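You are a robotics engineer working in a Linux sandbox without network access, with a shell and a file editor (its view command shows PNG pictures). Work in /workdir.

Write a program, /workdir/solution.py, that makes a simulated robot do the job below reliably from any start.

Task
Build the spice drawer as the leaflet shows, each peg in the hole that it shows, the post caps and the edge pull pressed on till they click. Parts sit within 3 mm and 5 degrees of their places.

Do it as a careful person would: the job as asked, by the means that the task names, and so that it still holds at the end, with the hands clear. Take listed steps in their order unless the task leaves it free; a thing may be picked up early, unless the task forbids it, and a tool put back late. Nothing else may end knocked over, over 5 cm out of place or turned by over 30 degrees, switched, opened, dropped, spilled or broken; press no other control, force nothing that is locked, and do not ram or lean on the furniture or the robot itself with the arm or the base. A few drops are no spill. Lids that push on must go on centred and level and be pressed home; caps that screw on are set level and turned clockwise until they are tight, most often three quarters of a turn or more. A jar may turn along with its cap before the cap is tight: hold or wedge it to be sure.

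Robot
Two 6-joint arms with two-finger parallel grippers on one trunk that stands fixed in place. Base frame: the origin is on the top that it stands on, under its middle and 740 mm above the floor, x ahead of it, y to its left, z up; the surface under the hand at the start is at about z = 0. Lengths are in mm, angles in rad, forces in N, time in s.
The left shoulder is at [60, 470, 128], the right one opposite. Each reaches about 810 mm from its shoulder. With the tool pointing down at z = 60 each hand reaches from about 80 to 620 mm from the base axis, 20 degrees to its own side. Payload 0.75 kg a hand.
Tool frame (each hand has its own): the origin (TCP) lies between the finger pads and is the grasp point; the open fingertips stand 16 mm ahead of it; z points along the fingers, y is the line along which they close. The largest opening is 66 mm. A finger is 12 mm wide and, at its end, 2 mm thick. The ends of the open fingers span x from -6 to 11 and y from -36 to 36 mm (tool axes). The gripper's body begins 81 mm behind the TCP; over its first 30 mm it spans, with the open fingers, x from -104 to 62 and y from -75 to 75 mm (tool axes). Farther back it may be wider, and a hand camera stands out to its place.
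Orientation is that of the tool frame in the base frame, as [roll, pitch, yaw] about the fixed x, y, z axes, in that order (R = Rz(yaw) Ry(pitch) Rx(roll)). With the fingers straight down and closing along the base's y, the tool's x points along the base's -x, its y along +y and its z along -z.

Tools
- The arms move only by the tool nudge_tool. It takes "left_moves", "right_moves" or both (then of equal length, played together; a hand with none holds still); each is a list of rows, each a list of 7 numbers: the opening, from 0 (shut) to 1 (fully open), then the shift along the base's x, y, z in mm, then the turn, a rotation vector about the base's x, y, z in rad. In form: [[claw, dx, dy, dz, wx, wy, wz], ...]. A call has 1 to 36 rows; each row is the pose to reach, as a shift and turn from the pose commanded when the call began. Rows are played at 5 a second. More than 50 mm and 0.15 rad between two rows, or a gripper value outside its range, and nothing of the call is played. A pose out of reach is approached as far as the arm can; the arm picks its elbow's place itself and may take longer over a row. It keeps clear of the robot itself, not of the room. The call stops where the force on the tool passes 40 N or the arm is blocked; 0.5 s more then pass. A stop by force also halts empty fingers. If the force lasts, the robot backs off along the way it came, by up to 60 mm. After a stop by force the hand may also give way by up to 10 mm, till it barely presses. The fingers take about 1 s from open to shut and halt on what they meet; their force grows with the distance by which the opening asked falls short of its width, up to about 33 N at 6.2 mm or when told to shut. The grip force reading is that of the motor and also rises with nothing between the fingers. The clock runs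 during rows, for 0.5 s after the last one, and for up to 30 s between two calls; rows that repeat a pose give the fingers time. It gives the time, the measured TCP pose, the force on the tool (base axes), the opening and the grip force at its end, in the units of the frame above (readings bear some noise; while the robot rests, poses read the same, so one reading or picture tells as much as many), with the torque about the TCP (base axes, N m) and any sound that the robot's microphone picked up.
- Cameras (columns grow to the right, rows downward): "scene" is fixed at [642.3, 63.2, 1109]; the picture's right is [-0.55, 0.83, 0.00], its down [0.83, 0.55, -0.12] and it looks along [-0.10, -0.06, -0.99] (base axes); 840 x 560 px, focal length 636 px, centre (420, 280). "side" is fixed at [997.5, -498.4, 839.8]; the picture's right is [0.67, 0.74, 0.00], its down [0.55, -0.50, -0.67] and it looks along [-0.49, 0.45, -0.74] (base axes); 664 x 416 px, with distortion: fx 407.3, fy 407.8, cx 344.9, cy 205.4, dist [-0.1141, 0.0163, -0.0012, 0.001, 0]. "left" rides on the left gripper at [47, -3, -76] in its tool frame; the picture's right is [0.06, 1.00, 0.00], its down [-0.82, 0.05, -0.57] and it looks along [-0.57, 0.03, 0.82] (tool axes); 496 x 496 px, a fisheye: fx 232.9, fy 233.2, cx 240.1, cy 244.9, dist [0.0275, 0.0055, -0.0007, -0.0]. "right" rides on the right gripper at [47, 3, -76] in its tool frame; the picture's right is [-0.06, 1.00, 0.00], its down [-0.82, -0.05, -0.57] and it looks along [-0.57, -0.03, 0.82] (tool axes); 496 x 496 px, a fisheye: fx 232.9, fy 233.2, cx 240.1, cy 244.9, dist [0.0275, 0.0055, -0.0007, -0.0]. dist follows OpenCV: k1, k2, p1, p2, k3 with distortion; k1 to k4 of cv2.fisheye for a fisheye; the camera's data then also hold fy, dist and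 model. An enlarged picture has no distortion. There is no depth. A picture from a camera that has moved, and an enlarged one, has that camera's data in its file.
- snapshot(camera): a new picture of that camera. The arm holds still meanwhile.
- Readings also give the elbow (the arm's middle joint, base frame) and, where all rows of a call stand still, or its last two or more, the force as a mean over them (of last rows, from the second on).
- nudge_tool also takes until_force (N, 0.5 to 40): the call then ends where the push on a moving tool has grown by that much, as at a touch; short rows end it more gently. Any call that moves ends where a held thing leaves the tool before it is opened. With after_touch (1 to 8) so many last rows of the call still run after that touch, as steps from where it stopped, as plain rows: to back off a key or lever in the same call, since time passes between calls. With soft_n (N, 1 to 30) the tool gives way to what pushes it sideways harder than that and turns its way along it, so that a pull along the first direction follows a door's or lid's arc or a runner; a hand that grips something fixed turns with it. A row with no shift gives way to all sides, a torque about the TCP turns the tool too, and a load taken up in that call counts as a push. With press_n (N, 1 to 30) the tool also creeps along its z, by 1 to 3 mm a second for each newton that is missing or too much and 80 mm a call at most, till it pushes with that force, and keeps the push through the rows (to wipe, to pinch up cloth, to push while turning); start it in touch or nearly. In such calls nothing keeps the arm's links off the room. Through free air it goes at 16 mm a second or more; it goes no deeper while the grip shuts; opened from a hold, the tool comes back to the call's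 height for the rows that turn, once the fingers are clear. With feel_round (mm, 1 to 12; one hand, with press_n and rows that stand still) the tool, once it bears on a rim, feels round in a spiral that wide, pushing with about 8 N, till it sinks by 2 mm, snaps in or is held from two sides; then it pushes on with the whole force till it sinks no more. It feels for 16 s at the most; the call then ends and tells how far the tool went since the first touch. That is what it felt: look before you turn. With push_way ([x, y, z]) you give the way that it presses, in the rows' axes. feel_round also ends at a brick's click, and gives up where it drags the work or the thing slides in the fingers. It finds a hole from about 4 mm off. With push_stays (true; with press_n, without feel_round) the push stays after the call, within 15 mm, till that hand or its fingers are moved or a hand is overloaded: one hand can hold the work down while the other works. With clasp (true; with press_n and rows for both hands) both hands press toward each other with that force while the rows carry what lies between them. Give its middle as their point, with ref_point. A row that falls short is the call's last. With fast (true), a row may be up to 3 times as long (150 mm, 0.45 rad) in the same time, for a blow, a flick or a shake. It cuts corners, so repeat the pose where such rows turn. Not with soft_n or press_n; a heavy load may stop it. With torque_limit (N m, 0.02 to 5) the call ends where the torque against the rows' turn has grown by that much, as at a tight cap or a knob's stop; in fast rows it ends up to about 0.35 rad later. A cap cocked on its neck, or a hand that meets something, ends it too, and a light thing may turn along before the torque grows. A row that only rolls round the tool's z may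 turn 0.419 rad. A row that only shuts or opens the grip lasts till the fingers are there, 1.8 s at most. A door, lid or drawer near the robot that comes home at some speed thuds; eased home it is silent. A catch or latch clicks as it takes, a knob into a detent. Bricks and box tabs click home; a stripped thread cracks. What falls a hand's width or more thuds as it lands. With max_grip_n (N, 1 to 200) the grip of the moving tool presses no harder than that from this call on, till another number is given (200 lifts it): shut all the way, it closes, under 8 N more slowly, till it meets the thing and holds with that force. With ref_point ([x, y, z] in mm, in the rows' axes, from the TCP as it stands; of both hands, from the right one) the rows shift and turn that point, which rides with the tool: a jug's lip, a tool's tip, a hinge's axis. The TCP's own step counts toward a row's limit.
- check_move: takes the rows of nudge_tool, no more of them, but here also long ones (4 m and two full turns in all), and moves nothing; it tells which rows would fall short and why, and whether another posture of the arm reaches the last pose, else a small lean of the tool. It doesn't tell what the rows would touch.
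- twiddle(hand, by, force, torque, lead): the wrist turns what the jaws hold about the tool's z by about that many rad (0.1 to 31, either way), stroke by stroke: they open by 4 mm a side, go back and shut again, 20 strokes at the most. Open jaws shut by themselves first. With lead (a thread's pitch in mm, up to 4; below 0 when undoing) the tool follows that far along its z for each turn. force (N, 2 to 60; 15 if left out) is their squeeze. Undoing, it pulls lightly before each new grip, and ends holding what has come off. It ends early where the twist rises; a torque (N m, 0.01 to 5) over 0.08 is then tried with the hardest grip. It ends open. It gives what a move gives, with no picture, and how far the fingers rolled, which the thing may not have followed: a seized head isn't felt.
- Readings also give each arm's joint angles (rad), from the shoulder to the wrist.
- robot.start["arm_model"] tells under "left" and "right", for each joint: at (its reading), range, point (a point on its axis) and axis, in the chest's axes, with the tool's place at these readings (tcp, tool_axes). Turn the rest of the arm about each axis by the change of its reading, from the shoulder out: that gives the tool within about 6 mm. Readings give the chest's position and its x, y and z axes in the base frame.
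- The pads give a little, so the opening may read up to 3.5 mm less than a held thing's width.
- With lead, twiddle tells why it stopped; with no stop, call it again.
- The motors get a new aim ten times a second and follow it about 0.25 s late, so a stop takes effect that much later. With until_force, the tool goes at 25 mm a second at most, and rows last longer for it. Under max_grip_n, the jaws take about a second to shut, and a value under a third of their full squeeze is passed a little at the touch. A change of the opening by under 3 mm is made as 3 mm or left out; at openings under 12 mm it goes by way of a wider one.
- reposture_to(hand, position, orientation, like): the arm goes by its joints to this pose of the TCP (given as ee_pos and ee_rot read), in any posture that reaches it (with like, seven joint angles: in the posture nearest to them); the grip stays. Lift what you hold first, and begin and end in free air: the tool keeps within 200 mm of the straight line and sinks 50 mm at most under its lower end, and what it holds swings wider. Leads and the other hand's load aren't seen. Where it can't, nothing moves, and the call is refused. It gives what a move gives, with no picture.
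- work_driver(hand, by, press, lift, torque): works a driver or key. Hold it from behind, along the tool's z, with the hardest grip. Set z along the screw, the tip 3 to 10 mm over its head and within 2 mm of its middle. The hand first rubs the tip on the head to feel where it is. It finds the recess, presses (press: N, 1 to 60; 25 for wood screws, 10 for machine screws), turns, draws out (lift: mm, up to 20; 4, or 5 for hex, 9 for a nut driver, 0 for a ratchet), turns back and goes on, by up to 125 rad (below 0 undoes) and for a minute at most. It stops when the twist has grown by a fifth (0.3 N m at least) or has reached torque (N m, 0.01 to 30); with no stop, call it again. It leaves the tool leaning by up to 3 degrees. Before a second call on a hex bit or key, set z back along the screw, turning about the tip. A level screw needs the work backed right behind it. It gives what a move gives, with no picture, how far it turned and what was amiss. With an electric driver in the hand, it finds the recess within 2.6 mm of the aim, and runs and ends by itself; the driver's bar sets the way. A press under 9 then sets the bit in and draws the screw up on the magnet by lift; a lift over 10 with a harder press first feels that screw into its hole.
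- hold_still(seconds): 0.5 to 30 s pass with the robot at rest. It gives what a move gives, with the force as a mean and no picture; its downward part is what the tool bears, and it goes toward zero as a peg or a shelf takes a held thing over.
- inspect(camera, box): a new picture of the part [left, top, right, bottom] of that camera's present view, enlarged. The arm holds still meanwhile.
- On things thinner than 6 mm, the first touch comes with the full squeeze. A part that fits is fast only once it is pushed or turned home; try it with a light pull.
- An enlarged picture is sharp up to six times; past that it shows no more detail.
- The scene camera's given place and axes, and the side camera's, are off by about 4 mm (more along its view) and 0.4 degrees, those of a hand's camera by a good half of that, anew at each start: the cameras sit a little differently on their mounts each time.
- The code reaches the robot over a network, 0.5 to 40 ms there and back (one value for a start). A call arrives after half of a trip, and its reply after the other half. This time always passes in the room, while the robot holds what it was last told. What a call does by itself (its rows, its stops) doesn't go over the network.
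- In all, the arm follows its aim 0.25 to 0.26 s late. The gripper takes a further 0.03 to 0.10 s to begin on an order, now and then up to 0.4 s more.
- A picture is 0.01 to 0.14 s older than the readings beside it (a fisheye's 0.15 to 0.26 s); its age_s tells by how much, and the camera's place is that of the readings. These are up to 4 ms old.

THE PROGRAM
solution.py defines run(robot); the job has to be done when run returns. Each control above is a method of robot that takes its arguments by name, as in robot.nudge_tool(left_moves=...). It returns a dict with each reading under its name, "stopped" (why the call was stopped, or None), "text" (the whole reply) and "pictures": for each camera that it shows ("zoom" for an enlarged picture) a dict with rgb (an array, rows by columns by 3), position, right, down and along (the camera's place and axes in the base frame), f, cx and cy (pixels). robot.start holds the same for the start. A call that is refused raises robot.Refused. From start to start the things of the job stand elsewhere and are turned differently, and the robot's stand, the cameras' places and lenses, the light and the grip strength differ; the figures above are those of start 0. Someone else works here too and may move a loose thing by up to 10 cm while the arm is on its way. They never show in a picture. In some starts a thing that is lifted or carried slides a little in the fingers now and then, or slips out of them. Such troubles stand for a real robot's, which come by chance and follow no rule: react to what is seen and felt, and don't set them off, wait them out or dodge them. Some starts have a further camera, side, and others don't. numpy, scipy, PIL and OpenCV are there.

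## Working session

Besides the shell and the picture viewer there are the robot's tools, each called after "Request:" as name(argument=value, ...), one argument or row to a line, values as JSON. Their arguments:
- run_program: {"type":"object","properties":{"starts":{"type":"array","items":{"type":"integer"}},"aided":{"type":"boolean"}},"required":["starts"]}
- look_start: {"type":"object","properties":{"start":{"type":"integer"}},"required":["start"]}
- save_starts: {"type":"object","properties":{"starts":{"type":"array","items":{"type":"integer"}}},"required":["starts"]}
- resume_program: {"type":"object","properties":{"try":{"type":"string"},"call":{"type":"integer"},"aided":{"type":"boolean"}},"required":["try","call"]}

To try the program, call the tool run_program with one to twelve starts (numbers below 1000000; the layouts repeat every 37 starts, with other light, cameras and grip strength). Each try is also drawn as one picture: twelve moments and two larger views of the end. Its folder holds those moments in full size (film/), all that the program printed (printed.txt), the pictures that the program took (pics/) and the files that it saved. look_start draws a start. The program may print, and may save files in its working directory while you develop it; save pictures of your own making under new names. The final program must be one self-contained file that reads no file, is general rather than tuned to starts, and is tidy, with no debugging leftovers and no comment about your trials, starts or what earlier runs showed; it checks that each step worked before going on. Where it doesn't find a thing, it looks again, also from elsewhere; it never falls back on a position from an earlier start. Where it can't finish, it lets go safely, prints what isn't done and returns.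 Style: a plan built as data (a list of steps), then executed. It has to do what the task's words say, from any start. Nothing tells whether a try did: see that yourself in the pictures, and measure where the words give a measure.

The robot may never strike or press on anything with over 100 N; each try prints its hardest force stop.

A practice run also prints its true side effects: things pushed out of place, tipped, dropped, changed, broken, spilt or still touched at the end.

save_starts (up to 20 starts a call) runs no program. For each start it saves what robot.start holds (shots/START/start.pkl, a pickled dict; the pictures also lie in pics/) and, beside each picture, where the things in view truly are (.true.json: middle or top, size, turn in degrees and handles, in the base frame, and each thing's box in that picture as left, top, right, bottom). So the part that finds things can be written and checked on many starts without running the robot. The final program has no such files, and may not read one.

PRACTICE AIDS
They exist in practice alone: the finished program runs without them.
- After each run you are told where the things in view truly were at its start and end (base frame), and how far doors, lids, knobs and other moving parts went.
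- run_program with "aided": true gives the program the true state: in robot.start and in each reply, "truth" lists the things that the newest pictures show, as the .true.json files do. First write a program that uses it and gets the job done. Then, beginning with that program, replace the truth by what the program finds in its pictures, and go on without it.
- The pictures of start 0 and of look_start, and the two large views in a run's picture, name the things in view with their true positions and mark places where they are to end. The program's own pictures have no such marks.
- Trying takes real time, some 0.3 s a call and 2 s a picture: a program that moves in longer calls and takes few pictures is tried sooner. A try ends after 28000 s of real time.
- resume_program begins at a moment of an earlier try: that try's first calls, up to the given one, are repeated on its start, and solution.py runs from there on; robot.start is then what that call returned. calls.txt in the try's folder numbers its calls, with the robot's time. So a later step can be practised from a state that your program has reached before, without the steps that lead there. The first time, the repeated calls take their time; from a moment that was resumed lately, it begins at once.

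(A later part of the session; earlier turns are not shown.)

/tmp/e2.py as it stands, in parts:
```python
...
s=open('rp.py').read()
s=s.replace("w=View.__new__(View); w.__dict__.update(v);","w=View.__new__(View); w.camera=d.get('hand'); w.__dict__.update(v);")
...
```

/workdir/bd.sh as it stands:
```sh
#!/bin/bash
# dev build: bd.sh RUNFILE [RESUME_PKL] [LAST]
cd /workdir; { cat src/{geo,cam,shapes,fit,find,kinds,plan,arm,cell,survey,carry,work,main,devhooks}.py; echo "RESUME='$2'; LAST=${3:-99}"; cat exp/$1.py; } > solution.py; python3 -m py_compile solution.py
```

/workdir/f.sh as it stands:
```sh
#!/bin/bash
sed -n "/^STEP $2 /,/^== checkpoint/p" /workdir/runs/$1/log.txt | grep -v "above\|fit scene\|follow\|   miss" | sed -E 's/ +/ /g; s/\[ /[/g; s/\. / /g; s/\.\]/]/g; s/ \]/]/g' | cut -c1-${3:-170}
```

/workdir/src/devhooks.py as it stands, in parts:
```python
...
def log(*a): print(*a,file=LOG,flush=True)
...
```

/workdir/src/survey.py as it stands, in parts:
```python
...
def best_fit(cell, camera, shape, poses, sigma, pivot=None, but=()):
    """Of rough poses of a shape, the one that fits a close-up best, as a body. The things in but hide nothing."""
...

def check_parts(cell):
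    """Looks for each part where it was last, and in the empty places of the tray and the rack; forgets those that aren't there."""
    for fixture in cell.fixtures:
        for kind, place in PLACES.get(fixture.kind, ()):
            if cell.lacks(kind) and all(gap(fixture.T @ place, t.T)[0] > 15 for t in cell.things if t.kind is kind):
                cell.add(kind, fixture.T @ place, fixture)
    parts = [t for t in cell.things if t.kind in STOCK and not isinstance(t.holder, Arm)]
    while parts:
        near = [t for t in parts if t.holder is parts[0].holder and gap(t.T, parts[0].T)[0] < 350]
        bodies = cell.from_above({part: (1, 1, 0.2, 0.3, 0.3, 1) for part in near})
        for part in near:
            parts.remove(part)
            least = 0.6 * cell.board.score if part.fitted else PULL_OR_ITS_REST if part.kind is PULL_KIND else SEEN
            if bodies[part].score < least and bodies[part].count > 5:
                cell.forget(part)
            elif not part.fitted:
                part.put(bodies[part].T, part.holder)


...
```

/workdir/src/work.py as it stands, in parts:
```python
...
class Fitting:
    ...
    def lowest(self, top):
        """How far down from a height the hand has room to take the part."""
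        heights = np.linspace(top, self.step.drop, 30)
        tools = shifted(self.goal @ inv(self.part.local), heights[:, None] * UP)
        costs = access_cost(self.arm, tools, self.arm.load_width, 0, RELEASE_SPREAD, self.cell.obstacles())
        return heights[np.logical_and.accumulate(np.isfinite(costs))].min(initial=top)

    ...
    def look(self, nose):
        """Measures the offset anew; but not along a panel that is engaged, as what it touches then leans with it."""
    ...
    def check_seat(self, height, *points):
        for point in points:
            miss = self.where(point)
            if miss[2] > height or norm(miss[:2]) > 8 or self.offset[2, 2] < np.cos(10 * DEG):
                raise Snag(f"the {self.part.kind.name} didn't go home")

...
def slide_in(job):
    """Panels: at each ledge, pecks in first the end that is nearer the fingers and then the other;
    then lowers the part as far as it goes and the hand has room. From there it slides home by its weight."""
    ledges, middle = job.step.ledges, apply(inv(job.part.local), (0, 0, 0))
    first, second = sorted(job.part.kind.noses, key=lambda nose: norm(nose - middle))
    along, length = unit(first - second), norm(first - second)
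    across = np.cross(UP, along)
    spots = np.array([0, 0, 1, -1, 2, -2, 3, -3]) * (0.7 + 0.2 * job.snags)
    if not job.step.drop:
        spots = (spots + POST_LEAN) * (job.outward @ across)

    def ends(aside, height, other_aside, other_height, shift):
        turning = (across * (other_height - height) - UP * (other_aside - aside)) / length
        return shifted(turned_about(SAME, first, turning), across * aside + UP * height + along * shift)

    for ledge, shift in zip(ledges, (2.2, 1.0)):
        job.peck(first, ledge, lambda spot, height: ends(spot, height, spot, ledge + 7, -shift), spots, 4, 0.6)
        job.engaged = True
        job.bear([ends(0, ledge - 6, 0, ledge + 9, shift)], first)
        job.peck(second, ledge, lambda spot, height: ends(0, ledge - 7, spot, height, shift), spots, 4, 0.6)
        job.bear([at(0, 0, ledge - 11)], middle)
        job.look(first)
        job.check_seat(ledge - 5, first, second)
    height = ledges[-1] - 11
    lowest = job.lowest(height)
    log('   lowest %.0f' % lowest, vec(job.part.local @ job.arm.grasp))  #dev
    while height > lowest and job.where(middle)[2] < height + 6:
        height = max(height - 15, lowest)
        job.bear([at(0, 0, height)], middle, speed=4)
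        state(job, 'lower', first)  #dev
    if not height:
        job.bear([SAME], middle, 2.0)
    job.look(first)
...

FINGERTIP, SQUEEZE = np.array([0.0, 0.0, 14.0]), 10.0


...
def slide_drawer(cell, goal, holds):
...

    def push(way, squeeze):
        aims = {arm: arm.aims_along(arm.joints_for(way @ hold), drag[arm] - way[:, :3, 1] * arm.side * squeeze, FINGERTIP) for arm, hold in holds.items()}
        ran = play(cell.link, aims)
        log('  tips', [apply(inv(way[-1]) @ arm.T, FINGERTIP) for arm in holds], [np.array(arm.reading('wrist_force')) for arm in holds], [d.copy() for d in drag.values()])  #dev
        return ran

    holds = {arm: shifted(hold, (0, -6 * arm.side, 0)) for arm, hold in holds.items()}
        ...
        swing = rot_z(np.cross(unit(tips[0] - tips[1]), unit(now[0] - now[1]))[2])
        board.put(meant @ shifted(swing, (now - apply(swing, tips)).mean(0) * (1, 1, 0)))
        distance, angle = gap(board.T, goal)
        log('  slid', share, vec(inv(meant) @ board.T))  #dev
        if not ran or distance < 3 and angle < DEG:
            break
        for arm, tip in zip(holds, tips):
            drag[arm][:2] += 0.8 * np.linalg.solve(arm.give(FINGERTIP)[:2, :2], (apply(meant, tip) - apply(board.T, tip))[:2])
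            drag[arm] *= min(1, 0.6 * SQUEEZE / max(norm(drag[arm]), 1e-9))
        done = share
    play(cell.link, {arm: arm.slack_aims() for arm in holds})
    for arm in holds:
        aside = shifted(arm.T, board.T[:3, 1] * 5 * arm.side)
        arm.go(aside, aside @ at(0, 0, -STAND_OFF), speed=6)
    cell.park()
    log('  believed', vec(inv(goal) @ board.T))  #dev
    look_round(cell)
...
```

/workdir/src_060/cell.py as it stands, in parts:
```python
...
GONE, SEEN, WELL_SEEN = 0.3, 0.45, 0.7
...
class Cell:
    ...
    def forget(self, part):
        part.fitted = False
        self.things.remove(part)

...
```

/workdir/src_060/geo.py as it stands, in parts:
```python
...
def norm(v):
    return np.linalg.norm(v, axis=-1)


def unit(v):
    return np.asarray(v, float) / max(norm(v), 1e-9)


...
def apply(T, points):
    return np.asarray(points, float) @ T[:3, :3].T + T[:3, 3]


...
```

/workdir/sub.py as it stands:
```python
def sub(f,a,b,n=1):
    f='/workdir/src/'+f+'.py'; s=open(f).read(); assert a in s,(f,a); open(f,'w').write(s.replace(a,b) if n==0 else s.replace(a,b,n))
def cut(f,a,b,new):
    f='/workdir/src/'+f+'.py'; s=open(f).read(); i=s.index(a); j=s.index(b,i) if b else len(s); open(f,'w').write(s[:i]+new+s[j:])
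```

View /workdir/v/a.jpg

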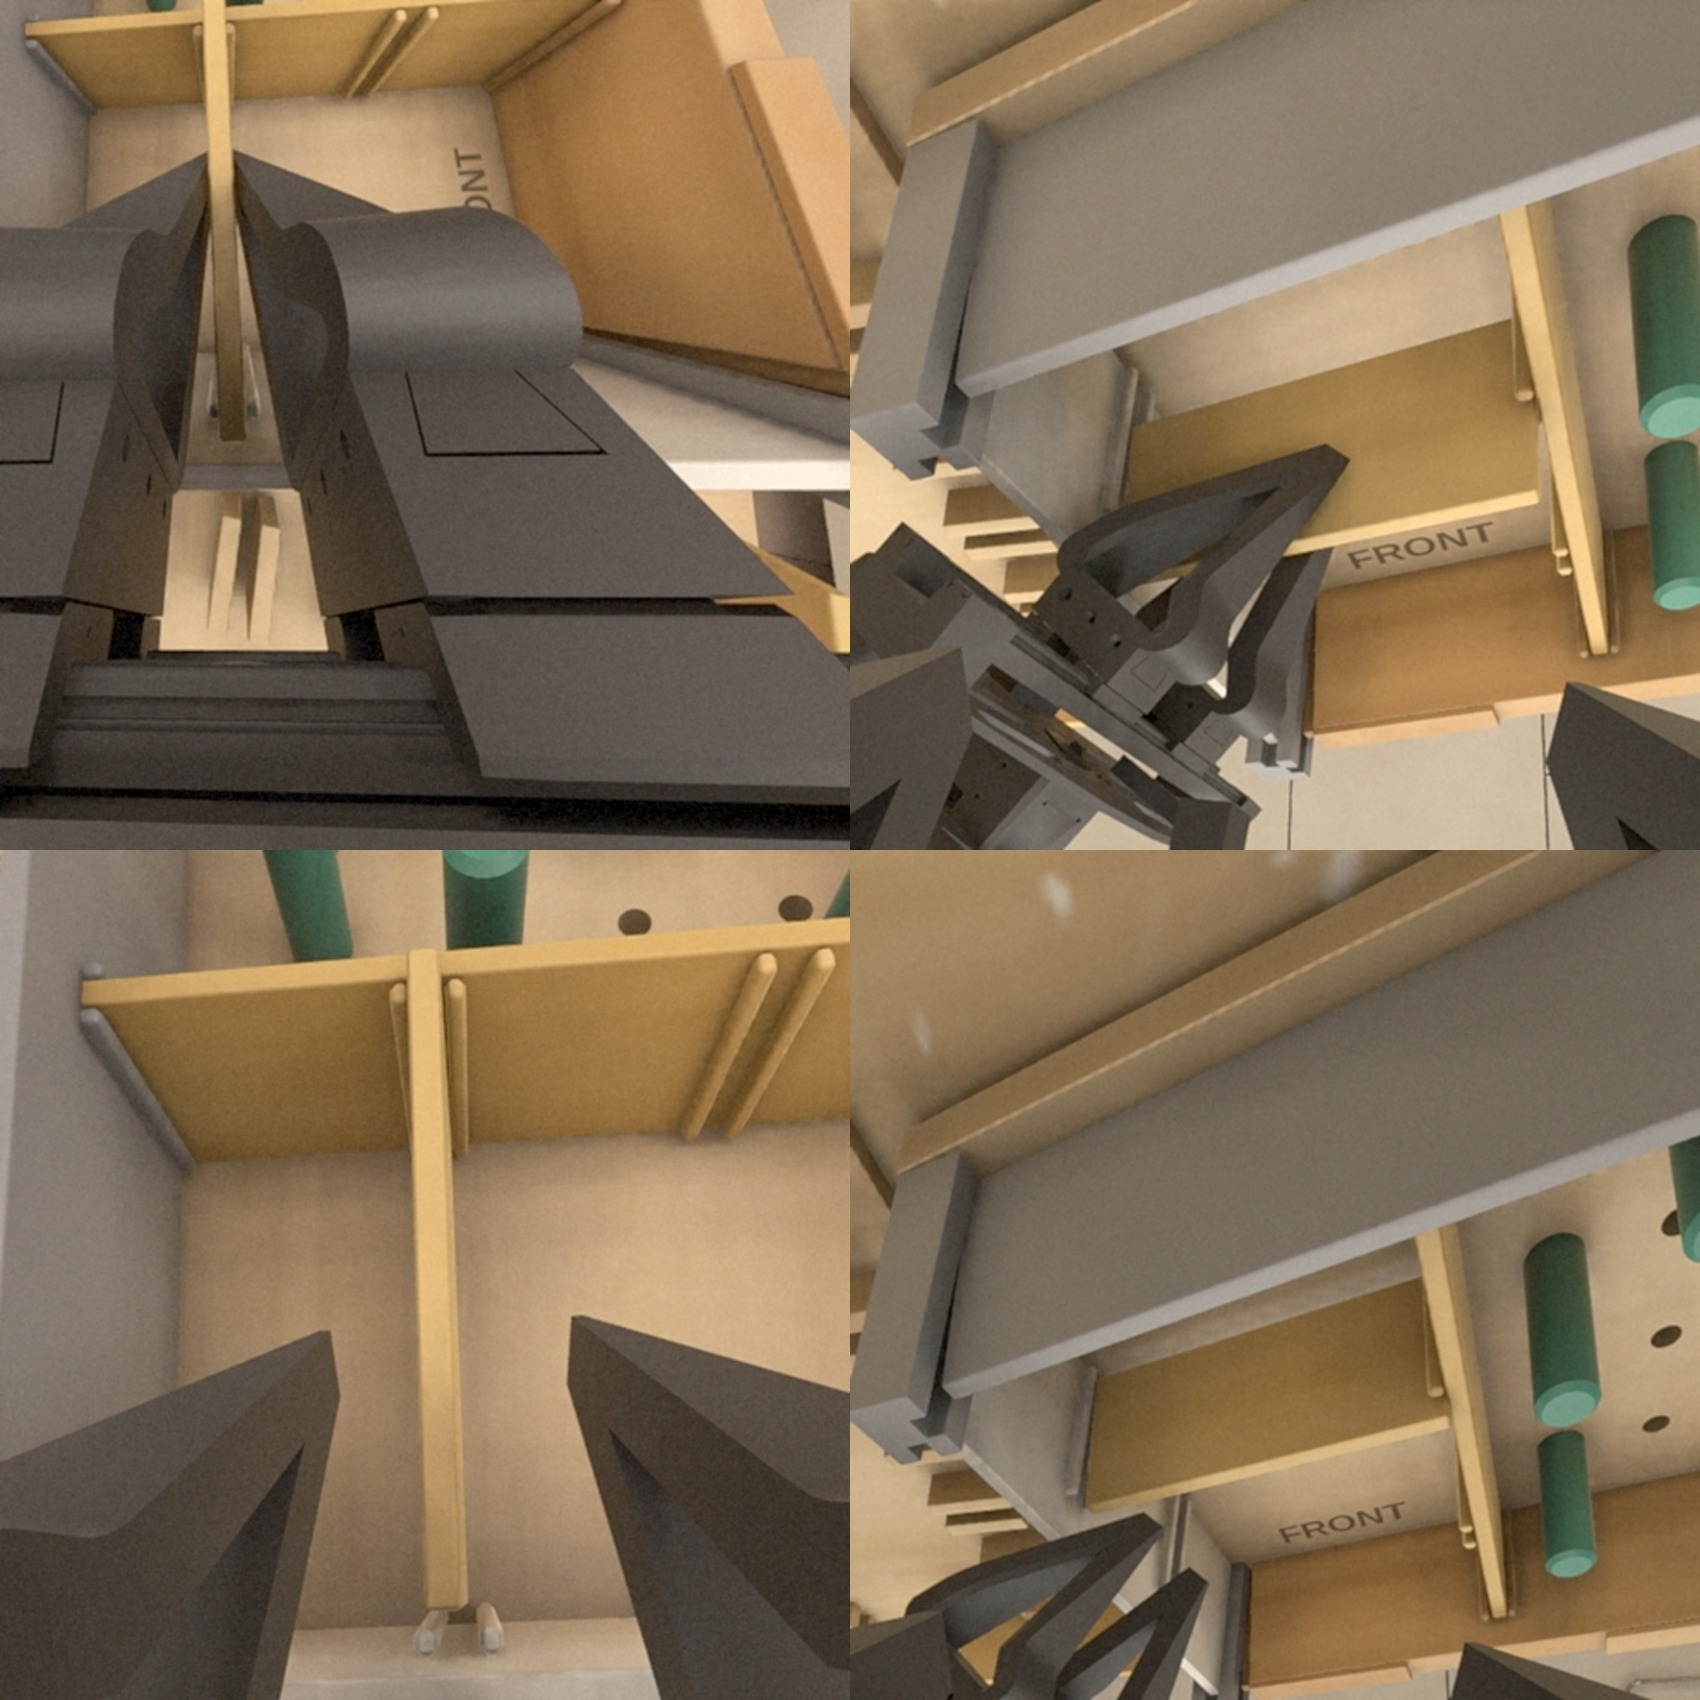

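```bash
cd /workdir && cat > t7.py <<'E'
import glob,re,numpy as np
for f in sorted(glob.glob('runs/0[56]*/log.txt')):
    txt=open(f).read()
    for m in re.finditer(r'STEP (1[567]) (.*?)(?=\nSTEP|\Z)',txt,re.S):
        b=m.group(0); low=re.findall(r'(ribbed|long|post|back|oak) (0\.[0-3]\d)/(\d+)',''.join(l for l in b.split('\n') if ' hand ' in l))
        lower=re.findall(r'lower \[(.*?)\] tilt .*?F \[(.*?)\]',b); seats=re.findall(r'seat .*?\[(.*?)\]',b); lowest=re.findall(r'lowest (\d+)',b)
        if not lower: continue
        z=[float(s.split()[2]) for s in seats]; last=lower[-1]
        h=float(last[0].split()[2]); F=float(last[1].split()[2])
        if low or F>4.5 or (z and z[0]>2.8) or h>float(lowest[-1])+5: print(f[5:-8],m.group(1),'low',[(a[:3],s) for a,s,c in low][:7],'lowest',lowest[-1],'h',h,'F',F,'seat',z)
E
./py t7.py | cut -c1-220; ls -d runs/0[56]* | wc -l; sed -n 140,280p src/cell.py
```

```text
051_start78 17 low [('rib', '0.38'), ('rib', '0.39'), ('rib', '0.39'), ('pos', '0.38')] lowest 10 h 9.4 F 0.5 seat [0.4]
051_start79 15 low [('pos', '0.21')] lowest 10 h 9.7 F 1.4 seat [0.3]
051_start79 17 low [('pos', '0.37'), ('pos', '0.38'), ('pos', '0.39'), ('pos', '0.37')] lowest 10 h 10.3 F 2.5 seat [0.5]
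051_start83 15 low [] lowest 10 h 13.2 F 4.7 seat [0.2]
051_start85 16 low [('pos', '0.37'), ('pos', '0.39')] lowest 10 h 9.3 F 2.9 seat [-0.6]
051_start85 17 low [('rib', '0.34'), ('rib', '0.39')] lowest 10 h 10.1 F 1.5 seat [0.0]
051_start88 17 low [('rib', '0.37'), ('rib', '0.28'), ('rib', '0.39')] lowest 10 h 10.3 F 2.1 seat [0.3]
057_start127 16 low [('rib', '0.23'), ('rib', '0.34')] lowest 10 h 11.0 F 3.8 seat [-1.0]
057_start128 15 low [('pos', '0.31')] lowest 10 h 12.5 F 1.9 seat [0.4]
057_start130 16 low [('pos', '0.29'), ('pos', '0.34'), ('pos', '0.32'), ('pos', '0.32'), ('pos', '0.27'), ('pos', '0.39'), ('pos', '0.24')] lowest 10 h 12.0 F 2.5 seat [-0.8]
057_start132 15 low [('pos', '0.34')] lowest 10 h 11.0 F 1.5 seat [-0.7]
057_start134 15 low [('pos', '0.35')] lowest 10 h 9.4 F 0.9 seat [-0.1]
057_start135 16 low [('rib', '0.25'), ('pos', '0.39')] lowest 10 h 10.9 F 1.2 seat [-0.4]
057_start137 15 low [('lon', '0.34')] lowest 10 h 7.6 F 1.5 seat [1.2]
057_start137 17 low [('rib', '0.31')] lowest 10 h 10.4 F 0.9 seat [-0.2]
060_start138 16 low [] lowest 14 h 19.5 F 6.3 seat [-0.3]
060_start139 17 low [('rib', '0.37'), ('pos', '0.27')] lowest 10 h 12.6 F 4.6 seat [-0.2]
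060_start141 17 low [('pos', '0.38')] lowest 10 h 10.7 F 1.1 seat [-0.2]
060_start142 16 low [('rib', '0.33')] lowest 10 h 11.6 F 1.3 seat [-0.4]
060_start142 17 low [('lon', '0.37'), ('lon', '0.36')] lowest 10 h 9.1 F 1.6 seat [-0.2]
060_start144 17 low [('rib', '0.34'), ('rib', '0.34'), ('rib', '0.36')] lowest 10 h 10.6 F 0.8 seat [-0.2]
060_start145 16 low [('rib', '0.31'), ('pos', '0.36'), ('rib', '0.33'), ('pos', '0.34')] lowest 10 h 11.3 F 2.0 seat [-0.6]
060_start145 17 low [('pos', '0.38'), ('pos', '0.39'), ('rib', '0.39'), ('pos', '0.35'), ('pos', '0.32'), ('pos', '0.32')] lowest 10 h 9.7 F 1.3 seat [0.4]
060_start146 16 low [('rib', '0.39'), ('rib', '0.33'), ('pos', '0.38'), ('pos', '0.32'), ('pos', '0.29')] lowest 10 h 22.6 F 8.9 seat [22.0, 9.6, 4.9]
060_start147 17 low [('rib', '0.38'), ('rib', '0.39'), ('rib', '0.34'), ('rib', '0.39'), ('rib', '0.35')] lowest 10 h 10.3 F 1.7 seat [0.1]
060_start149 17 low [] lowest 10 h 11.8 F 5.6 seat [0.0]
55
                break
        if best[0] > 0 or _ > 16: log('  travel', arm.hand[0], goal, 'tries', _, 'short %.1f' % best[1], tight)  #dev
        if best[1] > 8 or tight[1] < -LEEWAY:
            raise Trouble(f"there is no clear way for the {arm.hand} arm")
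        return best[2]

    def travel_near(self, arm, poses):
        """Travels to the first of the tool poses that is within reach and well clear, or else to the clearest."""
        arm.bias = SAME
        read = arm.joints_for(np.array(poses))
        room = self.bulk(arm, read).clearance(self.obstacles(), 15.0)
        self.travel(arm, read[np.argmax(room - 100 * np.isinf(awkwardness(read + arm.error[:6])) - 100 * (read[:, 2] < 0.35))])

    def detours(self, arm, start, goal):
        """Lists of postures to pass on the way, the shortest first."""
        def raised(q, height):
            up = arm.joints_for(shifted(arm.modelled(q, arm.error), UP * height))
            return up if np.isfinite(awkwardness(up)) else q - [0, height / norm(forward(arm.base, q)[:2, 3] - arm.base[:2]), 0, 0, 0, 0]

        for first, last in sorted(itertools.product((0, 50, 100, 170), repeat=2), key=sum):
            yield [raised(q, height) for q, height in ((start, first), (goal, last)) if height]
        for _ in range(100):
            first, last = self.random.choice((0, 30, 80, 150), 2)
            middle = start + (goal - start) * self.random.uniform(0.2, 0.8, 6) + self.random.normal([0, -0.3, 0.1, 0, 0, 0], 0.25)
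            yield [raised(start, first), middle, raised(goal, last)]

    def back_off(self, arm):
        """Takes a hand straight out from among things: upward, or if empty along its fingers where that is clearer."""
        arm.stand()
        ways = []
        for way in [UP] + ([] if arm.load else [-arm.T[:3, 2]]):
            poses = shifted(arm.T, np.arange(0, 125, 8)[:, None] * way)
            read = arm.joints_for(poses)
            room = self.bulk(arm, read).clearance(self.obstacles(), 8.0)
            last = np.argmax(room - 100 * (read[:, 2] < min(0.45, read[0, 2])))
            ways.append((room[1:last + 1].min(initial=8.0), last, poses[last]))
        _, last, T = max(ways, key=lambda way: way[0])
        if last:
            arm.go(T, speed=6)

    def park(self, *arms):
        for arm in arms or self.arms:
            if np.abs(arm.read_joints() - PARKED[arm.hand]).max() > 0.1:
                self.travel(arm, PARKED[arm.hand])

    # ---- looking

    def eye(self, camera):
        return next((arm.camera for arm in self.arms if arm.hand == camera), self.scene)

    def sight(self, views, free=(), used=(), sigma=None):
        """Sets up a fit of the free things (each with its spread) and, if sigma is given, the cameras, helped by the used things;
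        all else only hides. Gives the sight, and the bodies of the things and of the cameras, these by their names."""
        cameras = {view.camera: Body(None, self.eye(view.camera), sigma) for view in views}

        def body(shape, T, holder, *more):
            carrier = cameras.get(holder.hand) if isinstance(holder, Arm) else None
            return Body(shape, T if carrier is None else inv(carrier.T) @ T, *more, carrier=carrier)

        things = {t: body(t.kind.shape, t.T, t.holder, free[t] if t in free else None, t in free or t in used, t.pivot) for t in self.things}
        robot = [body(shape, T, arm, None, False) for arm in self.arms for shape, T in arm.shapes]
        return Sight({view: cameras[view.camera] for view in views}, [*things.values(), *robot]), things | cameras

    def from_above(self, free):
        """Fits things in a close-up from the scene camera; gives their bodies, and leaves it to the caller to believe them."""
        sight, bodies = self.sight([self.link.close_up("scene", self.scene, np.vstack([t.corners for t in free]))], free)
        sight.refine((10, 6, 3, 2))
        shown('above', sight, bodies, free, self)  #dev
        return bodies

    def from_hands(self, targets, free, used, offsets=None):
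        """Fits things, and the cameras if there are used things to go by, in two pictures from each of the hands: a whole one and
        a close-up of its target points. The free things are first sought at the offsets. Gives the bodies."""
        pairs = [(self.link.picture(arm.hand), self.link.close_up(arm.hand, arm.camera, points, 3.0)) for arm, points in targets.items()]
        self.last_views = [view for pair in pairs for view in pair]
        dump(self, self.last_views, free, used, offsets)  #dev
        return self.fit_views(pairs, free, used, offsets)  #dev

    def fit_views(self, pairs, free, used, offsets):  #dev
        sight, bodies = self.sight(self.last_views, free, used, (2.5, 2.5, 2.5, 1, 1, 1) if used else None)
        biases = {bodies[arm.hand]: arm.bias for arm in self.arms if arm.hand in bodies}
        starts = [inv(biases.get(b, SAME)) @ b.T for b in sight.free]
        scenery = [b for b in sight.bodies if b.used and b.carrier is None]
        for pair in pairs if used else ():
            camera = sight.views[pair[0]]
            Sight(dict.fromkeys(pair, camera), sight.bodies).only(camera, scenery, sight.search(camera, CAMERA_OFF, pair[:1], scenery))
        view, slack = (pairs[0][0], 2) if len(pairs) == 1 else (pairs[1][1], 3)
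        for body in [bodies[t] for t in free if offsets is not None]:
            sight.only(body, [body], sight.search(body, offsets, [view], [body], slack, keep=4))
        sight.refine((4, 2), starts)
        shown('hand ' + ' '.join(pair[0].camera[0] for pair in pairs), sight, bodies, free, self)  #dev
        for group in ([t for t in used if t not in free], [t for t in used if t is self.board]):
            scores, counts = np.array([(bodies[t].score, bodies[t].count) for t in group]).reshape(-1, 2).T
            if counts.sum() > 80 and scores @ counts < SEEN * counts.sum():
                raise Trouble("things aren't where they were")
        return bodies

    def believe(self, bodies, things=()):
        """Takes over fitted poses: first those of the hands' cameras, then those of the things."""
        for arm in self.arms:
            if arm.hand in bodies:
                arm.correct(bodies[arm.hand].T)
        for thing in things:
            thing.put(bodies[thing].placed, thing.holder)

    def watch(self, arm, poses):
        """Takes the other hand to where it sees an arm's load from the side as that goes through the poses, and is out of its way."""
        tools = poses @ inv(arm.load.local)
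        swept = [self.bulk(arm, q) for q in arm.joints_for(np.array([arm.T, *tools, tools[-1] @ at(0, 0, -STAND_OFF)]))]
        self.look_on(arm.other, arm.load, poses, tools[0, :3, 1], swept, [[(arm.shapes[0][0], T)] for T in tools])

    def look_on(self, watcher, part, poses, way, swept=(), hands=((),)):
        """Takes a hand to where it sees a part in each of the poses, as far as may be along a way or against it.
        It keeps off the swept blocks and looks past the hand that goes with each pose."""
        watcher.grip(66)
        watcher.bias = SAME
        points = part.kind.shape.points[self.random.permutation(len(part.kind.shape.points))[:60]]
        points = np.array([apply(T, points) for T in poses])
        grid = np.meshgrid(np.arange(0, 360, 15) * DEG, np.arange(30, 81, 12) * DEG, np.arange(4) * np.pi / 2, (0, 0.25), (130, 170, 220, 280, 350))
        heading, pitch, roll, lean, distance = (a.ravel() for a in grid)
        eyes = tool_pose(points.mean((0, 1)), heading, pitch) @ rot_z(roll) @ pose(-distance[:, None] * UP)
        posts = eyes @ rot_y(lean) @ pose(-HAND_CAMERA)
        cost = awkwardness(watcher.posture(posts)) / 2 + 4 * (1 - np.abs(eyes[:, :3, 2] @ way)) + distance / 150
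        if np.isinf(cost.min()):
            raise Trouble(f"the {watcher.hand} hand can't get a look at the {part.kind.name}")
        posts, cost = posts[np.isfinite(cost)], cost[np.isfinite(cost)]
        room = self.bulk(watcher, watcher.joints_for(posts)).clearance(Blocks.joined([self.obstacles(), *swept]), 40.0)
        cost += 2 * ramp(room, 40, 18) + 100 * ramp(room, 18, -20)
        posts, cost = posts[np.argsort(cost)[:80]], np.sort(cost)[:80]
        standing = [(t.kind.shape, t.T) for t in self.things if t is not part and not isinstance(t.holder, Arm)]
        screens = [Group(standing + list(hand)) for hand in hands]
        fingers, lens = watcher.shapes[0][0], self.link.lenses[watcher.hand]
        for (i, T), (screen, P) in itertools.product(enumerate(posts), zip(screens, points)):
            camera = T @ watcher.camera_in_tool
            hidden = screen.hides(camera[:3, 3], P) | fingers.hides(HAND_CAMERA, apply(inv(T), P))
            cost[i] += 6 * (hidden | ~lens.inside(lens.project(apply(inv(camera), P)), 25)).mean() / len(poses)
        log('  watch %.1f' % cost.min(), (posts[cost.argmin()] @ watcher.camera_in_tool)[:3, 3] - points.mean((0, 1)), 'y', way)  #dev
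        self.travel(watcher, posts[cost.argmin()])
```

```bash
cd /workdir && cat > t7.py <<'E'
import glob,re,numpy as np
n=0
for f in sorted(glob.glob('runs/0[56]*/log.txt')):
    txt=open(f).read()
    for m in re.finditer(r'STEP (1[1234]) (.*?)(?=\nSTEP|\Z)',txt,re.S):
        b=m.group(0)
        lower=re.findall(r'lower \[(.*?)\] tilt .*?F \[(.*?)\]',b); seats=re.findall(r'seat .*?\[(.*?)\]',b); lowest=re.findall(r'lowest (\d+)',b)
        if not lower: continue
        n+=1
        z=[float(s.split()[2]) for s in seats]; last=lower[-1]
        h=float(last[0].split()[2]); F=float(last[1].split()[2])
        if  F>7 or (z and z[0]>2.8) or h>float(lowest[-1])+5: print(f[5:-8],m.group(1),'lowest',lowest[-1],'h',h,'F',F,'seat',z)
print(n)
E
./py t7.py | cut -c1-220; grep -n "^class\|^def \|^    def " src/fit.py src/carry.py; grep -h "above.*post" runs/0{57,60}*/log.txt | wc -l
```

```text
051_start79 13 lowest 2 h 7.9 F 6.9 seat [-0.4]
130
src/fit.py:5:class Body:
src/fit.py:9:    def __init__(self, shape, T, sigma=None, used=True, pivot=SAME, carrier=None):
src/fit.py:15:    def placed(self):
src/fit.py:18:    def moved(self, d):
src/fit.py:21:    def offset(self, start):
src/fit.py:25:class Sight:
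src/fit.py:28:    def __init__(self, views, bodies):
src/fit.py:32:    def free(self):
src/fit.py:35:    def in_camera(self, body, view):
src/fit.py:38:    def outline(self, body, view, spacing=4.0):
src/fit.py:55:    def normals(self, body, view, P, D):
src/fit.py:64:    def steps(view, uv, n, reach):
src/fit.py:78:    def matches(self, reach):
src/fit.py:86:    def refine(self, reaches=(10, 6, 3, 2), starts=None):
src/fit.py:121:    def rate(self):
src/fit.py:136:    def search(self, mover, offsets, views, bodies, slack=2, keep=3):
src/fit.py:170:    def best_of(self, mover, poses, reaches=(8, 4, 2)):
src/fit.py:185:    def only(self, mover, bodies, poses):
src/fit.py:200:def edge_maps(view, slack):
src/fit.py:219:def offset_grid(*axes):
src/carry.py:10:def arrive(arm, T, start, tolerance):
src/carry.py:22:def lay_on_pads(arm):
src/carry.py:27:def close_on(arm, part, grip):
src/carry.py:42:def check_hold(arm):
src/carry.py:47:def reach_for(cell, part, grip):
src/carry.py:68:def pick_up(cell, part, grip):
src/carry.py:80:def look_at_load(cell, arm, used, points):
src/carry.py:97:def hold_out(cell, part, meeting):
src/carry.py:102:def pass_over(cell, part, meeting, grip):
src/carry.py:128:def find_route(cell, step, parts):
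src/carry.py:133:    def last_grips(*but):
src/carry.py:158:def fetch(cell, step, parts):
src/carry.py:177:def table_spots(cell, part, arm, rests):
src/carry.py:189:def resting_place(cell, arm, part, G, width):
src/carry.py:203:def set_down(cell, arm):
src/carry.py:207:def lay_aside(cell, part):
src/carry.py:222:def put_down(cell, arm, T):
src/carry.py:231:def release(cell, arm, T, holder, weight=0.0):
165
```

```bash
cd /workdir && cat src/carry.py
```

```text
# ---------------------------------------------------------------- picking up, passing and carrying

NEARBY, ASIDE = offset_grid((6, 1), (6, 1), (4, 2), 0, 0, (2, 2)), offset_grid(0, (6, 1), (4, 2), 0, 0, (2, 1))
SLID = offset_grid((24, 2), 0, (34, 2), 0, (40, 2), 0) - (0, 0, 8, 0, 0, 0)
HELD_OUT = offset_grid((8, 1), (8, 1), (8, 1), 0, 0, 0)


def arrive(arm, T, start, tolerance):
    """Comes slowly from start to a tool pose, and once more with its miss made up if that is too large."""
    aim = T
    for _ in range(3):
        arm.go(shifted(start, aim[:3, 3] - T[:3, 3]), speed=12)
        arm.go(aim, speed=5)
        miss = arm.T[:3, 3] - T[:3, 3]
        if (np.abs(miss @ T[:3, :3]) < tolerance).all():
            return
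        aim = shifted(aim, -0.5 * miss)


def lay_on_pads(arm):
    """Takes the faces of what a hand holds to lie flat on the pads, wherever it has slid between them."""
    arm.load.local = small_pose(as_vector(arm.load.local @ arm.grasp) * (1, 0, 1, 0, 1, 0)) @ inv(arm.grasp)


def close_on(arm, part, grip):
    arm.grip(0, rows=2)
    log('  closed', arm.hand[0], arm.width, 'off', vec(inv(arm.T) @ part.T @ grip.G), 'F', arm.reading('grasp_force'))  #dev
    if not -4 < arm.width - grip.width < 2.5:
        part.kind.shun(grip.G)
        arm.grip(grip.width + PICK_SPREAD)
        arm.stand()
        arm.go(arm.T @ at(0, 0, -STAND_OFF), speed=8)
        raise Trouble(f"the fingers didn't close on the {part.kind.name}")
    arm.stand()
    part.put(part.T, arm)
    arm.load, arm.load_width, arm.grasp = part, grip.width, grip.G
    lay_on_pads(arm)


def check_hold(arm):
    if not arm.holds:
        raise Trouble(f"the {arm.load.kind.name} slipped out of the fingers")


def reach_for(cell, part, grip):
    """Brings the open fingers round a part."""
    arm = grip.arm
    arm.grip(grip.width + PICK_SPREAD)
    near = part.T @ grip.G @ at(0, 0, -STAND_OFF)
    cell.travel_near(arm, [near @ at(0, 0, -40), shifted(near, 40 * UP), shifted(near @ at(0, 0, -15), 15 * UP), near])
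    edge_on = part.kind.long and part.T[2, 2] > 0.9
    sigma = EDGE_ON if edge_on else LEANING if part.kind in (PEG_KIND, POST_KIND) else STANDING
    for offsets in (ASIDE if edge_on else NEARBY, None):
        bodies = cell.from_hands({arm: around((part.T @ grip.G)[:3, 3], 35)}, {part: sigma}, cell.fixtures, offsets)
        if bodies[part].score < SEEN:
            cell.forget(part)
            raise Trouble(f"the {part.kind.name} isn't where it was")
        cell.believe(bodies, [part])
        if offsets is not None:
            if part.strayed and part.kind.marks and turn_about_if_wrong(cell, part, cell.last_views) is not None:
                raise Trouble(f"the {part.kind.name} lies the other way round")
            arm.go(part.T @ grip.G @ at(0, 0, -STAND_OFF), speed=12)
    arrive(arm, part.T @ grip.G, part.T @ grip.G @ at(0, 0, -20), (2.0, 2.5, 2.0))


def pick_up(cell, part, grip):
    try:
        reach_for(cell, part, grip)
    except Trouble:
        part.kind.shun(grip.G)
        raise
    close_on(grip.arm, part, grip)
    grip.arm.go(shifted(grip.arm.T, UP * LIFT), speed=6)
    check_hold(grip.arm)
    cell.back_off(grip.arm)


def look_at_load(cell, arm, used, points):
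    """Has both hands measure how a part lies in the fingers of one, and where it is among the used things."""
    part = arm.load
    check_hold(arm)
    lay_on_pads(arm)
    bodies = cell.from_hands({arm: points, arm.other: np.vstack([points, part.corners])}, {part: HELD}, used, SLID)
    before, part.score = part.score, bodies[part].score
    if part.score < SEEN:
        raise (NoWay if before < SEEN else Trouble)(f"the {part.kind.name} can't be made out in the fingers")
    cell.believe(bodies, [part])
    if part.strayed and part.kind.marks and part.kind not in (CAP_KIND, PULL_KIND):
        part.strayed, turn = False, turn_about_if_wrong(cell, part, cell.last_views)
        if turn is not None:
            arm.grasp = inv(turn) @ arm.grasp
            raise Trouble(f"the {part.kind.name} is the other way round in the fingers")


def hold_out(cell, part, meeting):
    cell.travel(part.holder, meeting @ inv(part.local))
    check_hold(part.holder)


def pass_over(cell, part, meeting, grip):
    giver, taker = part.holder, grip.arm
    hold_out(cell, part, meeting)
    taker.grip(grip.width + PASS_SPREAD)
    near = part.T @ grip.G @ at(0, 0, -STAND_OFF)
    cell.travel_near(taker, [near @ at(0, 0, -35), near @ at(0, 0, -15), near])
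    sigma = (1.5, 5, 1.5, 2, 0.7, 2) if part.kind.long else (5, 5, 5, 2, 2, 2)
    for offsets in (HELD_OUT * (0.25, 1, 0.25, 1, 1, 1) if part.kind.long else HELD_OUT, None):
        body = cell.from_hands({taker: around((part.T @ grip.G)[:3, 3], 35)}, {part: sigma}, (), offsets)[part]
        check_hold(giver)
        if body.score < SEEN:
            raise Trouble(f"the {part.kind.name} can't be made out for the hand-over")
        taker.bias = squared_up(part.T @ inv(body.T) @ taker.bias)
        if offsets is not None:
            taker.go(part.T @ grip.G @ at(0, 0, -STAND_OFF + 8), speed=12)
    arrive(taker, part.T @ grip.G, part.T @ grip.G @ at(0, 0, -20), (1.5, 2.5, 1.5))
    close_on(taker, part, grip)
    giver.load = None
    giver.relax()
    giver.grip(giver.load_width + RELEASE_SPREAD, rows=2)
    giver.stand()
    giver.go(giver.T @ at(0, 0, -STAND_OFF - 15), speed=10)
    check_hold(taker)
    cell.park(giver)


def find_route(cell, step, parts):
    """The part in a hand, or else the best of these parts at rest, and the way for it to the hand that can do the step."""
    kind = step.kind

    @functools.cache
    def last_grips(*but):
        ends = {arm: grips_at(arm, kind, cell.board.T @ step.release, step.rise, RELEASE_SPREAD, cell.obstacles(*but), kind.blindness()) for arm in cell.arms}
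        for arm in ends:
            ends[arm].cost += step.strain(arm, cell.board.T, ends[arm].G)
        return ends

    for arm in cell.arms:
        if arm.load:
            grip = Grips(arm, inv(arm.load.local)[None], np.array([arm.load_width]), np.zeros(1))
            return arm.load, best_route(kind, [Route(step.costs(cell, arm).min(), [grip[0]], [])], [grip], last_grips(), cell.obstacles())
    best = None, Route(np.inf, [], [])
    for most in (1, 3):
        for part in parts:
            ends = last_grips(part) if cell.in_the_way(part) else last_grips()
            route = route_from_rest(kind, part.T, ends, cell.obstacles(part), most)
            # Caps are hard to pass from hand to hand, so each side of the drawer should use its own.
            route.cost += 4 * (kind is CAP_KIND and part.T[1, 3] * step.place[1, 3] < 0)
            best = min(best, (part, route), key=lambda way: way[1].cost)
            if best[1].cost < 1:
                break
        if np.isfinite(best[1].cost):
            break
    return best


def fetch(cell, step, parts):
    """Gets one of the parts into the hand that can do the step; gives that arm."""
    part, route = find_route(cell, step, parts)
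    if route.meetings and isinstance(part.holder, Arm):
        hold_out(cell, part, route.meetings[0])
        cell.watch(part.holder, part.T[None])
        look_at_load(cell, part.holder, (), part.corners)
        cell.park(part.holder.other)
        part, route = find_route(cell, step, parts)
    if np.isinf(route.cost):
        raise NoWay(f"there is no way to get the {step.kind.name} to its place")
    log(' route %.1f' % route.cost, part.T[:3, 3], [(g.arm.hand[0], g.G[:3, 3], 'h%.0f p%.2f r%d' % (np.arctan2(g.G[1, 2], g.G[0, 2]) / DEG, np.arccos(-g.G[2, 2]), g.G[2, 0] > 0)) for g in route.grips])  #dev
    if not isinstance(part.holder, Arm):
        pick_up(cell, part, route.grips[0])
    for meeting, grip in zip(route.meetings, route.grips[1:]):
        pass_over(cell, part, meeting, grip)
    return part.holder


def table_spots(cell, part, arm, rests):
    """Poses in which a part could rest on the table on an arm's side and in view from above, and how far each is from all other things."""
    grid = np.meshgrid(np.arange(260, 621, 40), arm.side * np.arange(180, 501, 40), np.arange(-150, 181, 30) * DEG)
    x, y, yaw = (a.ravel() for a in grid)
    poses = np.concatenate([pose(np.c_[x, y, 0 * x]) @ rot_z(yaw) @ rest for rest in rests])
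    poses[:, 2, 3] = -(poses[:, 2, :3] @ part.kind.shape.corners.T).min(1)
    lens = cell.link.lenses["scene"]
    poses = poses[lens.inside(lens.project(apply(inv(cell.scene), poses[:, :3, 3])), 35)]
    others = Blocks.joined([ROBOT_FRAME] + [t.kind.shape.blocks.at(t.T) for t in cell.things if t is not part])
    return poses, part.kind.shape.blocks.at(poses).clearance(others, 70.0)


def resting_place(cell, arm, part, G, width):
    """The best pose on a free spot of the table for a part held by a grip, and its cost.
    Where the hand would touch the table first, the pose is that much higher."""
    rests = part.kind.rests + [tool_pose((0, 0, 0), 0, 0.5) @ inv(G)]
    poses, room = table_spots(cell, part, arm, rests)
    drop = 2 - hand_blocks(width + RELEASE_SPREAD).at(poses @ G).clearance(TABLE, 2.0)
    poses = shifted(poses, drop[:, None] * UP)
    rank = np.argmax(poses[:, 2, :3] @ np.array(rests)[:, 2, :3].T, 1)
    cost = 3 * rank + 10 * (rank == len(part.kind.rests)) + 1e3 * (room < 15) - room / 30 + drop / 2 + np.minimum(reach_cost(arm, poses @ G, LIFT), 1e3)
    poses, cost = poses[np.argsort(cost)[::4][:150]], np.sort(cost)[::4][:150]
    cost += np.minimum(access_cost(arm, poses @ G, width, LIFT, RELEASE_SPREAD, cell.obstacles(part)), 1e3)
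    return poses[cost.argmin()], cost.min()


def set_down(cell, arm):
    put_down(cell, arm, resting_place(cell, arm, arm.load, inv(arm.load.local), arm.load_width)[0])


def lay_aside(cell, part):
    """Picks up a part by any grip that there is room for, and lays it where and how it is easier to take."""
    ways = []
    for arm in cell.arms:
        grips = grips_at(arm, part.kind, part.T, LIFT, PICK_SPREAD, cell.obstacles(part))
        grips = grips[np.isfinite(grips.cost)].sample(16)
        ways += [(grips.cost[i] + resting_place(cell, arm, part, grips.G[i], grips.width[i])[1], grips[i]) for i in range(len(grips.G))]
    log('  lay aside', part.kind.name, len(ways), min([way[0] for way in ways], default=np.inf))  #dev
    if ways:
        grip = min(ways, key=lambda way: way[0])[1]
        pick_up(cell, part, grip)
        set_down(cell, grip.arm)
        cell.park()


def put_down(cell, arm, T):
    tool = T @ inv(arm.load.local)
    cell.travel_near(arm, [shifted(tool, UP * height) for height in (60, LIFT)])
    check_hold(arm)
    arm.bear([shifted(tool, UP * 8)], np.zeros(3), np.zeros(3), speed=8)
    arm.bear([tool], -2 * UP, np.zeros(3), speed=3)
    release(cell, arm, T, cell.support(T[:3, 3]))


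def release(cell, arm, T, holder, weight=0.0):
    """Opens the fingers, as wide as there is room for, on a part that is held down at T with a weight, and draws them back."""
    arm.relax(weight)
    part, arm.load = arm.load, None
    part.put(T, holder)
    widths = np.minimum(66, arm.load_width + np.array([26, 20, 14, RELEASE_SPREAD]))
    way = arm.T @ np.array([at(0, 0, -share * STAND_OFF) for share in (0, 0.4, 1)])
    room = np.array([hand_blocks(width, arm.load_width).at(way).clearance(cell.obstacles(part), 4.0).min() for width in widths])
    arm.grip(widths[np.argmax(room > room[-1] - 0.5)], rows=2)
    arm.go(way[-1], speed=7)
```

```bash
cd /workdir && cat > e2.py <<'E'
from sub import *
sub('work','''    spots = np.array([0, 0, 1, -1, 2, -2, 3, -3]) * (0.7 + 0.2 * job.snags)
''','''    spots = np.array([0, 0, 1, -1, 2, -2, 3, -3]) * (0.7 + 0.2 * job.snags)
    spots[0] = (0, -1, 1)[job.snags]
''')
sub('work','''    job.look(first)
    job.check_seat(ledges[-1] - 5, first, second)
''','''    job.look(first)
    job.check_seat(ledges[-1] - 5, first, second)
    job.check_seat(lowest + 9, middle)
''')
sub('work','''    then lowers the part as far as it goes and the hand has room. From there it slides home by its weight."""''',
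'''    then lowers the part as far as the hand has room. From there it slides home by its weight; one that jams rides on a rib."""''')
sub('work','''FINGERTIP, SQUEEZE = np.array([0.0, 0.0, 14.0]), 10.0
''','''# An arm counts as blocked if its aim lies much more than OVERREACH mm beyond what it presses on.
FINGERTIP, SQUEEZE, OVERREACH = np.array([0.0, 0.0, 14.0]), 10.0, 52.0
''')
sub('work','''    def push(way, squeeze):
''','''    def push(way, squeeze):
        for arm in holds:
            give = arm.give(FINGERTIP)
            inward = give @ way[-1, :3, 1] * -arm.side
            squeeze = min(squeeze, (OVERREACH - unit(inward) @ give @ drag[arm]) / norm(inward))
''')
sub('work',"drag[arm] *= min(1, 0.6 * SQUEEZE / max(norm(drag[arm]), 1e-9))","drag[arm] *= min(1, 0.4 * SQUEEZE / max(norm(drag[arm]), 1e-9))")
sub('work',"log('  tips', [apply","log('  tips %.1f' % squeeze, [apply")
sub('survey','''            if bodies[part].score < least and bodies[part].count > 5:
                cell.forget(part)
''','''            if bodies[part].score < least and bodies[part].count > 5 and not (part.fitted and only_leans(cell, part)):
                cell.forget(part)
''')
sub('survey','''def check_parts(cell):
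''','''def only_leans(cell, part):
    """Whether a fitted part is seen close by its place, as where a neighbour pushes it aside."""
    body = best_fit(cell, "scene", part.kind.shape, [part.T], (3, 3, 0.5, 3, 3, 2), but=[part])
    return body.score > SEEN and np.abs(apply(body.T, part.kind.shape.corners) - part.corners).max() < 8


def check_parts(cell):
''')
E
./py e2.py && ./bd.sh run /workdir/runs/060_start146/cp_16.pkl 18 && echo ok
```

```text
ok
```

Request:
resume_program(
  try="060_start146",
  call=1097,
  aided=true,
)

```text
start 146: the program ran to its end; ended at 2120 s after 222 calls; force stops 0; side effects: none; picture: runs/061_start146/film.png
truly, at the start (base frame, mm): drawer bottom middle [491.0, 61.0, 11.0], turned 89.0 degrees; corner post middle [410.0, 294.0, 52.0], turned 90.0 degrees; corner post middle [410.0, 348.0, 52.0], turned 90.0 degrees; corner post middle [410.0, 402.0, 52.0], turned 90.0 degrees; corner post middle [410.0, 456.0, 52.0], turned 90.0 degrees; jar peg middle [530.0, 233.0, 34.0], turned -4.0 degrees; jar peg middle [480.0, 348.0, 41.0], turned 90.0 degrees; jar peg middle [480.0, 402.0, 41.0], turned 90.0 degrees; jar peg middle [686.0, 367.0, 34.0], turned 14.0 degrees; short divider middle [625.0, -310.0, 36.0], turned 90.0 degrees; short divider middle [625.0, -160.0, 36.0], turned 90.0 degrees; long divider middle [572.0, -235.0, 36.0], turned 90.0 degrees; plain side panel middle [525.0, -235.0, 44.0], turned 90.0 degrees; ribbed side panel middle [478.0, -235.0, 44.0], turned 90.0 degrees; back panel middle [428.0, -235.0, 44.0], turned 90.0 degrees; oak front panel middle [284.0, -280.0, 41.0], turned 30.0 degrees
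truly, at the end (base frame, mm): drawer bottom middle [466.0, 52.0, 11.0], turned 101.0 degrees; corner post middle [546.0, 199.0, 55.0], turned -169.0 degrees; corner post middle [334.0, 156.0, 55.0], turned -79.0 degrees; corner post middle [385.0, -96.0, 55.0], turned 11.0 degrees; corner post middle [597.0, -53.0, 55.0], turned 102.0 degrees; jar peg middle [467.0, 152.0, 44.0], turned 16.0 degrees; jar peg middle [388.0, 101.0, 44.0], turned 177.0 degrees; jar peg middle [438.0, 77.0, 44.0], turned 117.0 degrees; jar peg middle [524.0, 94.0, 44.0], turned -56.0 degrees; short divider middle [443.0, -18.0, 49.0], turned 101.0 degrees; short divider middle [511.0, -4.0, 49.0], turned 102.0 degrees; long divider middle [462.0, 49.0, 49.0], turned -169.0 degrees; plain side panel middle [440.0, 177.0, 57.0], turned -168.0 degrees; ribbed side panel middle [490.0, -72.0, 57.0], turned -169.0 degrees; back panel middle [361.0, 31.0, 57.0], turned 101.0 degrees; oak front panel middle [569.0, 73.0, 57.0], turned 101.0 degrees
reached 18
```

```bash
cd /workdir && ./f.sh 061_start146 16 160 | grep -v "#\|held back" | head -70
```

```text
STEP 16 the short divider at (-35, -64) on the drawer bottom
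 route 1.0 [626.6 -306.6 9] [('r', array([-5.7, 0 , 43.8]), 'h-0 p0.79 r1')]
 closed r 4.8 off [1.2 0.5 -0.6 -0.2 -0 -0.4] F 31.3
 watch 4.7 [-176.3 44.9 131.4] y [1 0.2 0]
 look [1.1 -0.5 116.4] tilt [-1.2 -0.4 0.3] F [0.7 0.8 0] call 1119
 lined [2.9 0.1 72.4] tilt [0.2 -1.7 0.1] F [4.4 4.6 -0.8] call 1121
 look [2.2 -0.1 72.2] tilt [-0.1 -1.2 0] F [4.4 4.6 -0.8] call 1125
 felt [1.2 -0.2 64.2] tilt [-0.3 -6.2 -0.1] F [4 3.9 -0.9] call 1126
 look [1 -0.5 63.8] tilt [-0.3 -6.5 0.1] F [4 3.9 -0.9] call 1130
 lined [-3.2 -1.1 73.6] tilt [-0.2 -5 -0.3] F [-3.7 -2.1 -0.4] call 1133
 look [-3.2 -0.9 73.2] tilt [-0.6 -5 -0.4] F [-3.7 -2.1 -0.4] call 1137
 lined [-2.7 0.8 73.3] tilt [-0.1 -4.7 0.1] F [-3.6 -3.9 -0.2] call 1139
 lined [-2.1 -0.6 72.9] tilt [-0 -4.7 -0] F [-3.7 -3 -0.3] call 1141
 felt [-1.9 -0.1 63.9] tilt [0.2 -0.8 0.3] F [-3.8 -2.5 -0.5] call 1142
 look [-2 -0.3 64.2] tilt [0.1 -0.6 0.1] F [-3.8 -2.5 -0.5] call 1146
 look [0.4 -2.1 59.5] tilt [0.1 -0.6 -0.2] F [-0.8 -1.6 0.4] call 1151
 lined [-0.5 -0.3 55.2] tilt [0.3 -2 -0.1] F [4.2 3.7 -1] call 1153
 look [-0.5 -0.5 54.9] tilt [0.4 -2 -0] F [4.2 3.7 -1] call 1157
 lined [1.3 0.1 55.9] tilt [-0.3 -1.7 -0] F [4.3 3.4 -0.1] call 1159
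 felt [0.6 -1.9 51] tilt [-0.4 -6.4 -0.3] F [4.1 4.3 1.8] call 1160
 lined [1.2 0.5 56.4] tilt [0.2 -1.7 0.1] F [4.7 3 -0.7] call 1162
 look [1.1 0.4 56.9] tilt [0.2 -1.5 0.1] F [4.7 3 -0.7] call 1166
 felt [0.4 -1 49.1] tilt [-0.4 -6.4 0.1] F [3.6 3.3 -0.9] call 1167
 look [0.6 -1.2 49.7] tilt [-0.5 -6.7 0.3] F [3.6 3.3 -0.9] call 1171
 lined [-1.2 -1.1 56.3] tilt [-0.1 -5.1 0.1] F [-2.8 -2.2 0.1] call 1174
 look [-1.2 -1 55.3] tilt [-0.5 -5 -0] F [-2.8 -2.2 0.1] call 1178
 lined [-1.4 0.1 57.6] tilt [-0.3 -4.9 0.3] F [-2.8 -2 -0.3] call 1180
 felt [-1.9 -1.3 47.7] tilt [0.2 -0.5 -0.3] F [-3.5 -2.8 0.9] call 1181
 look [-1.9 -1.3 47.9] tilt [0.4 -0.5 -0.4] F [-3.5 -2.8 0.9] call 1185
 look [-0.6 -1 41.2] tilt [0.5 0.1 -0.1] F [-4.2 -2.2 -1.4] call 1190
 lowest 10 [2.3 0.2 -1.1 -1 -0.3 -1.1]
 lower [-0.9 -0.2 26.6] tilt [-0 0.2 -0.3] F [2.9 0.8 1.7] call 1191
 lower [-1.3 -0.3 13.4] tilt [-0.2 0.1 -0.4] F [2.3 0.6 2.9] call 1192
 lower [-0.1 -0.3 13.4] tilt [-0.2 -0.2 -0.5] F [0.9 -0.1 5.2] call 1193
 look [-0.2 -0.8 13.3] tilt [-0.2 -0 -0.1] F [0.9 -0.1 5.2] call 1197
 seat short divider 0.83/506 [0.4 0.5 -0.9 0.4 -0.3 0.4]
== checkpoint 17 call 1206 robot time 1957.6 real 2342 cpu 64 MB 239
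```

```bash
cd /workdir && ./bd.sh run /workdir/runs/060_start138/cp_01.pkl 2 && echo ok
```

```text
ok
```

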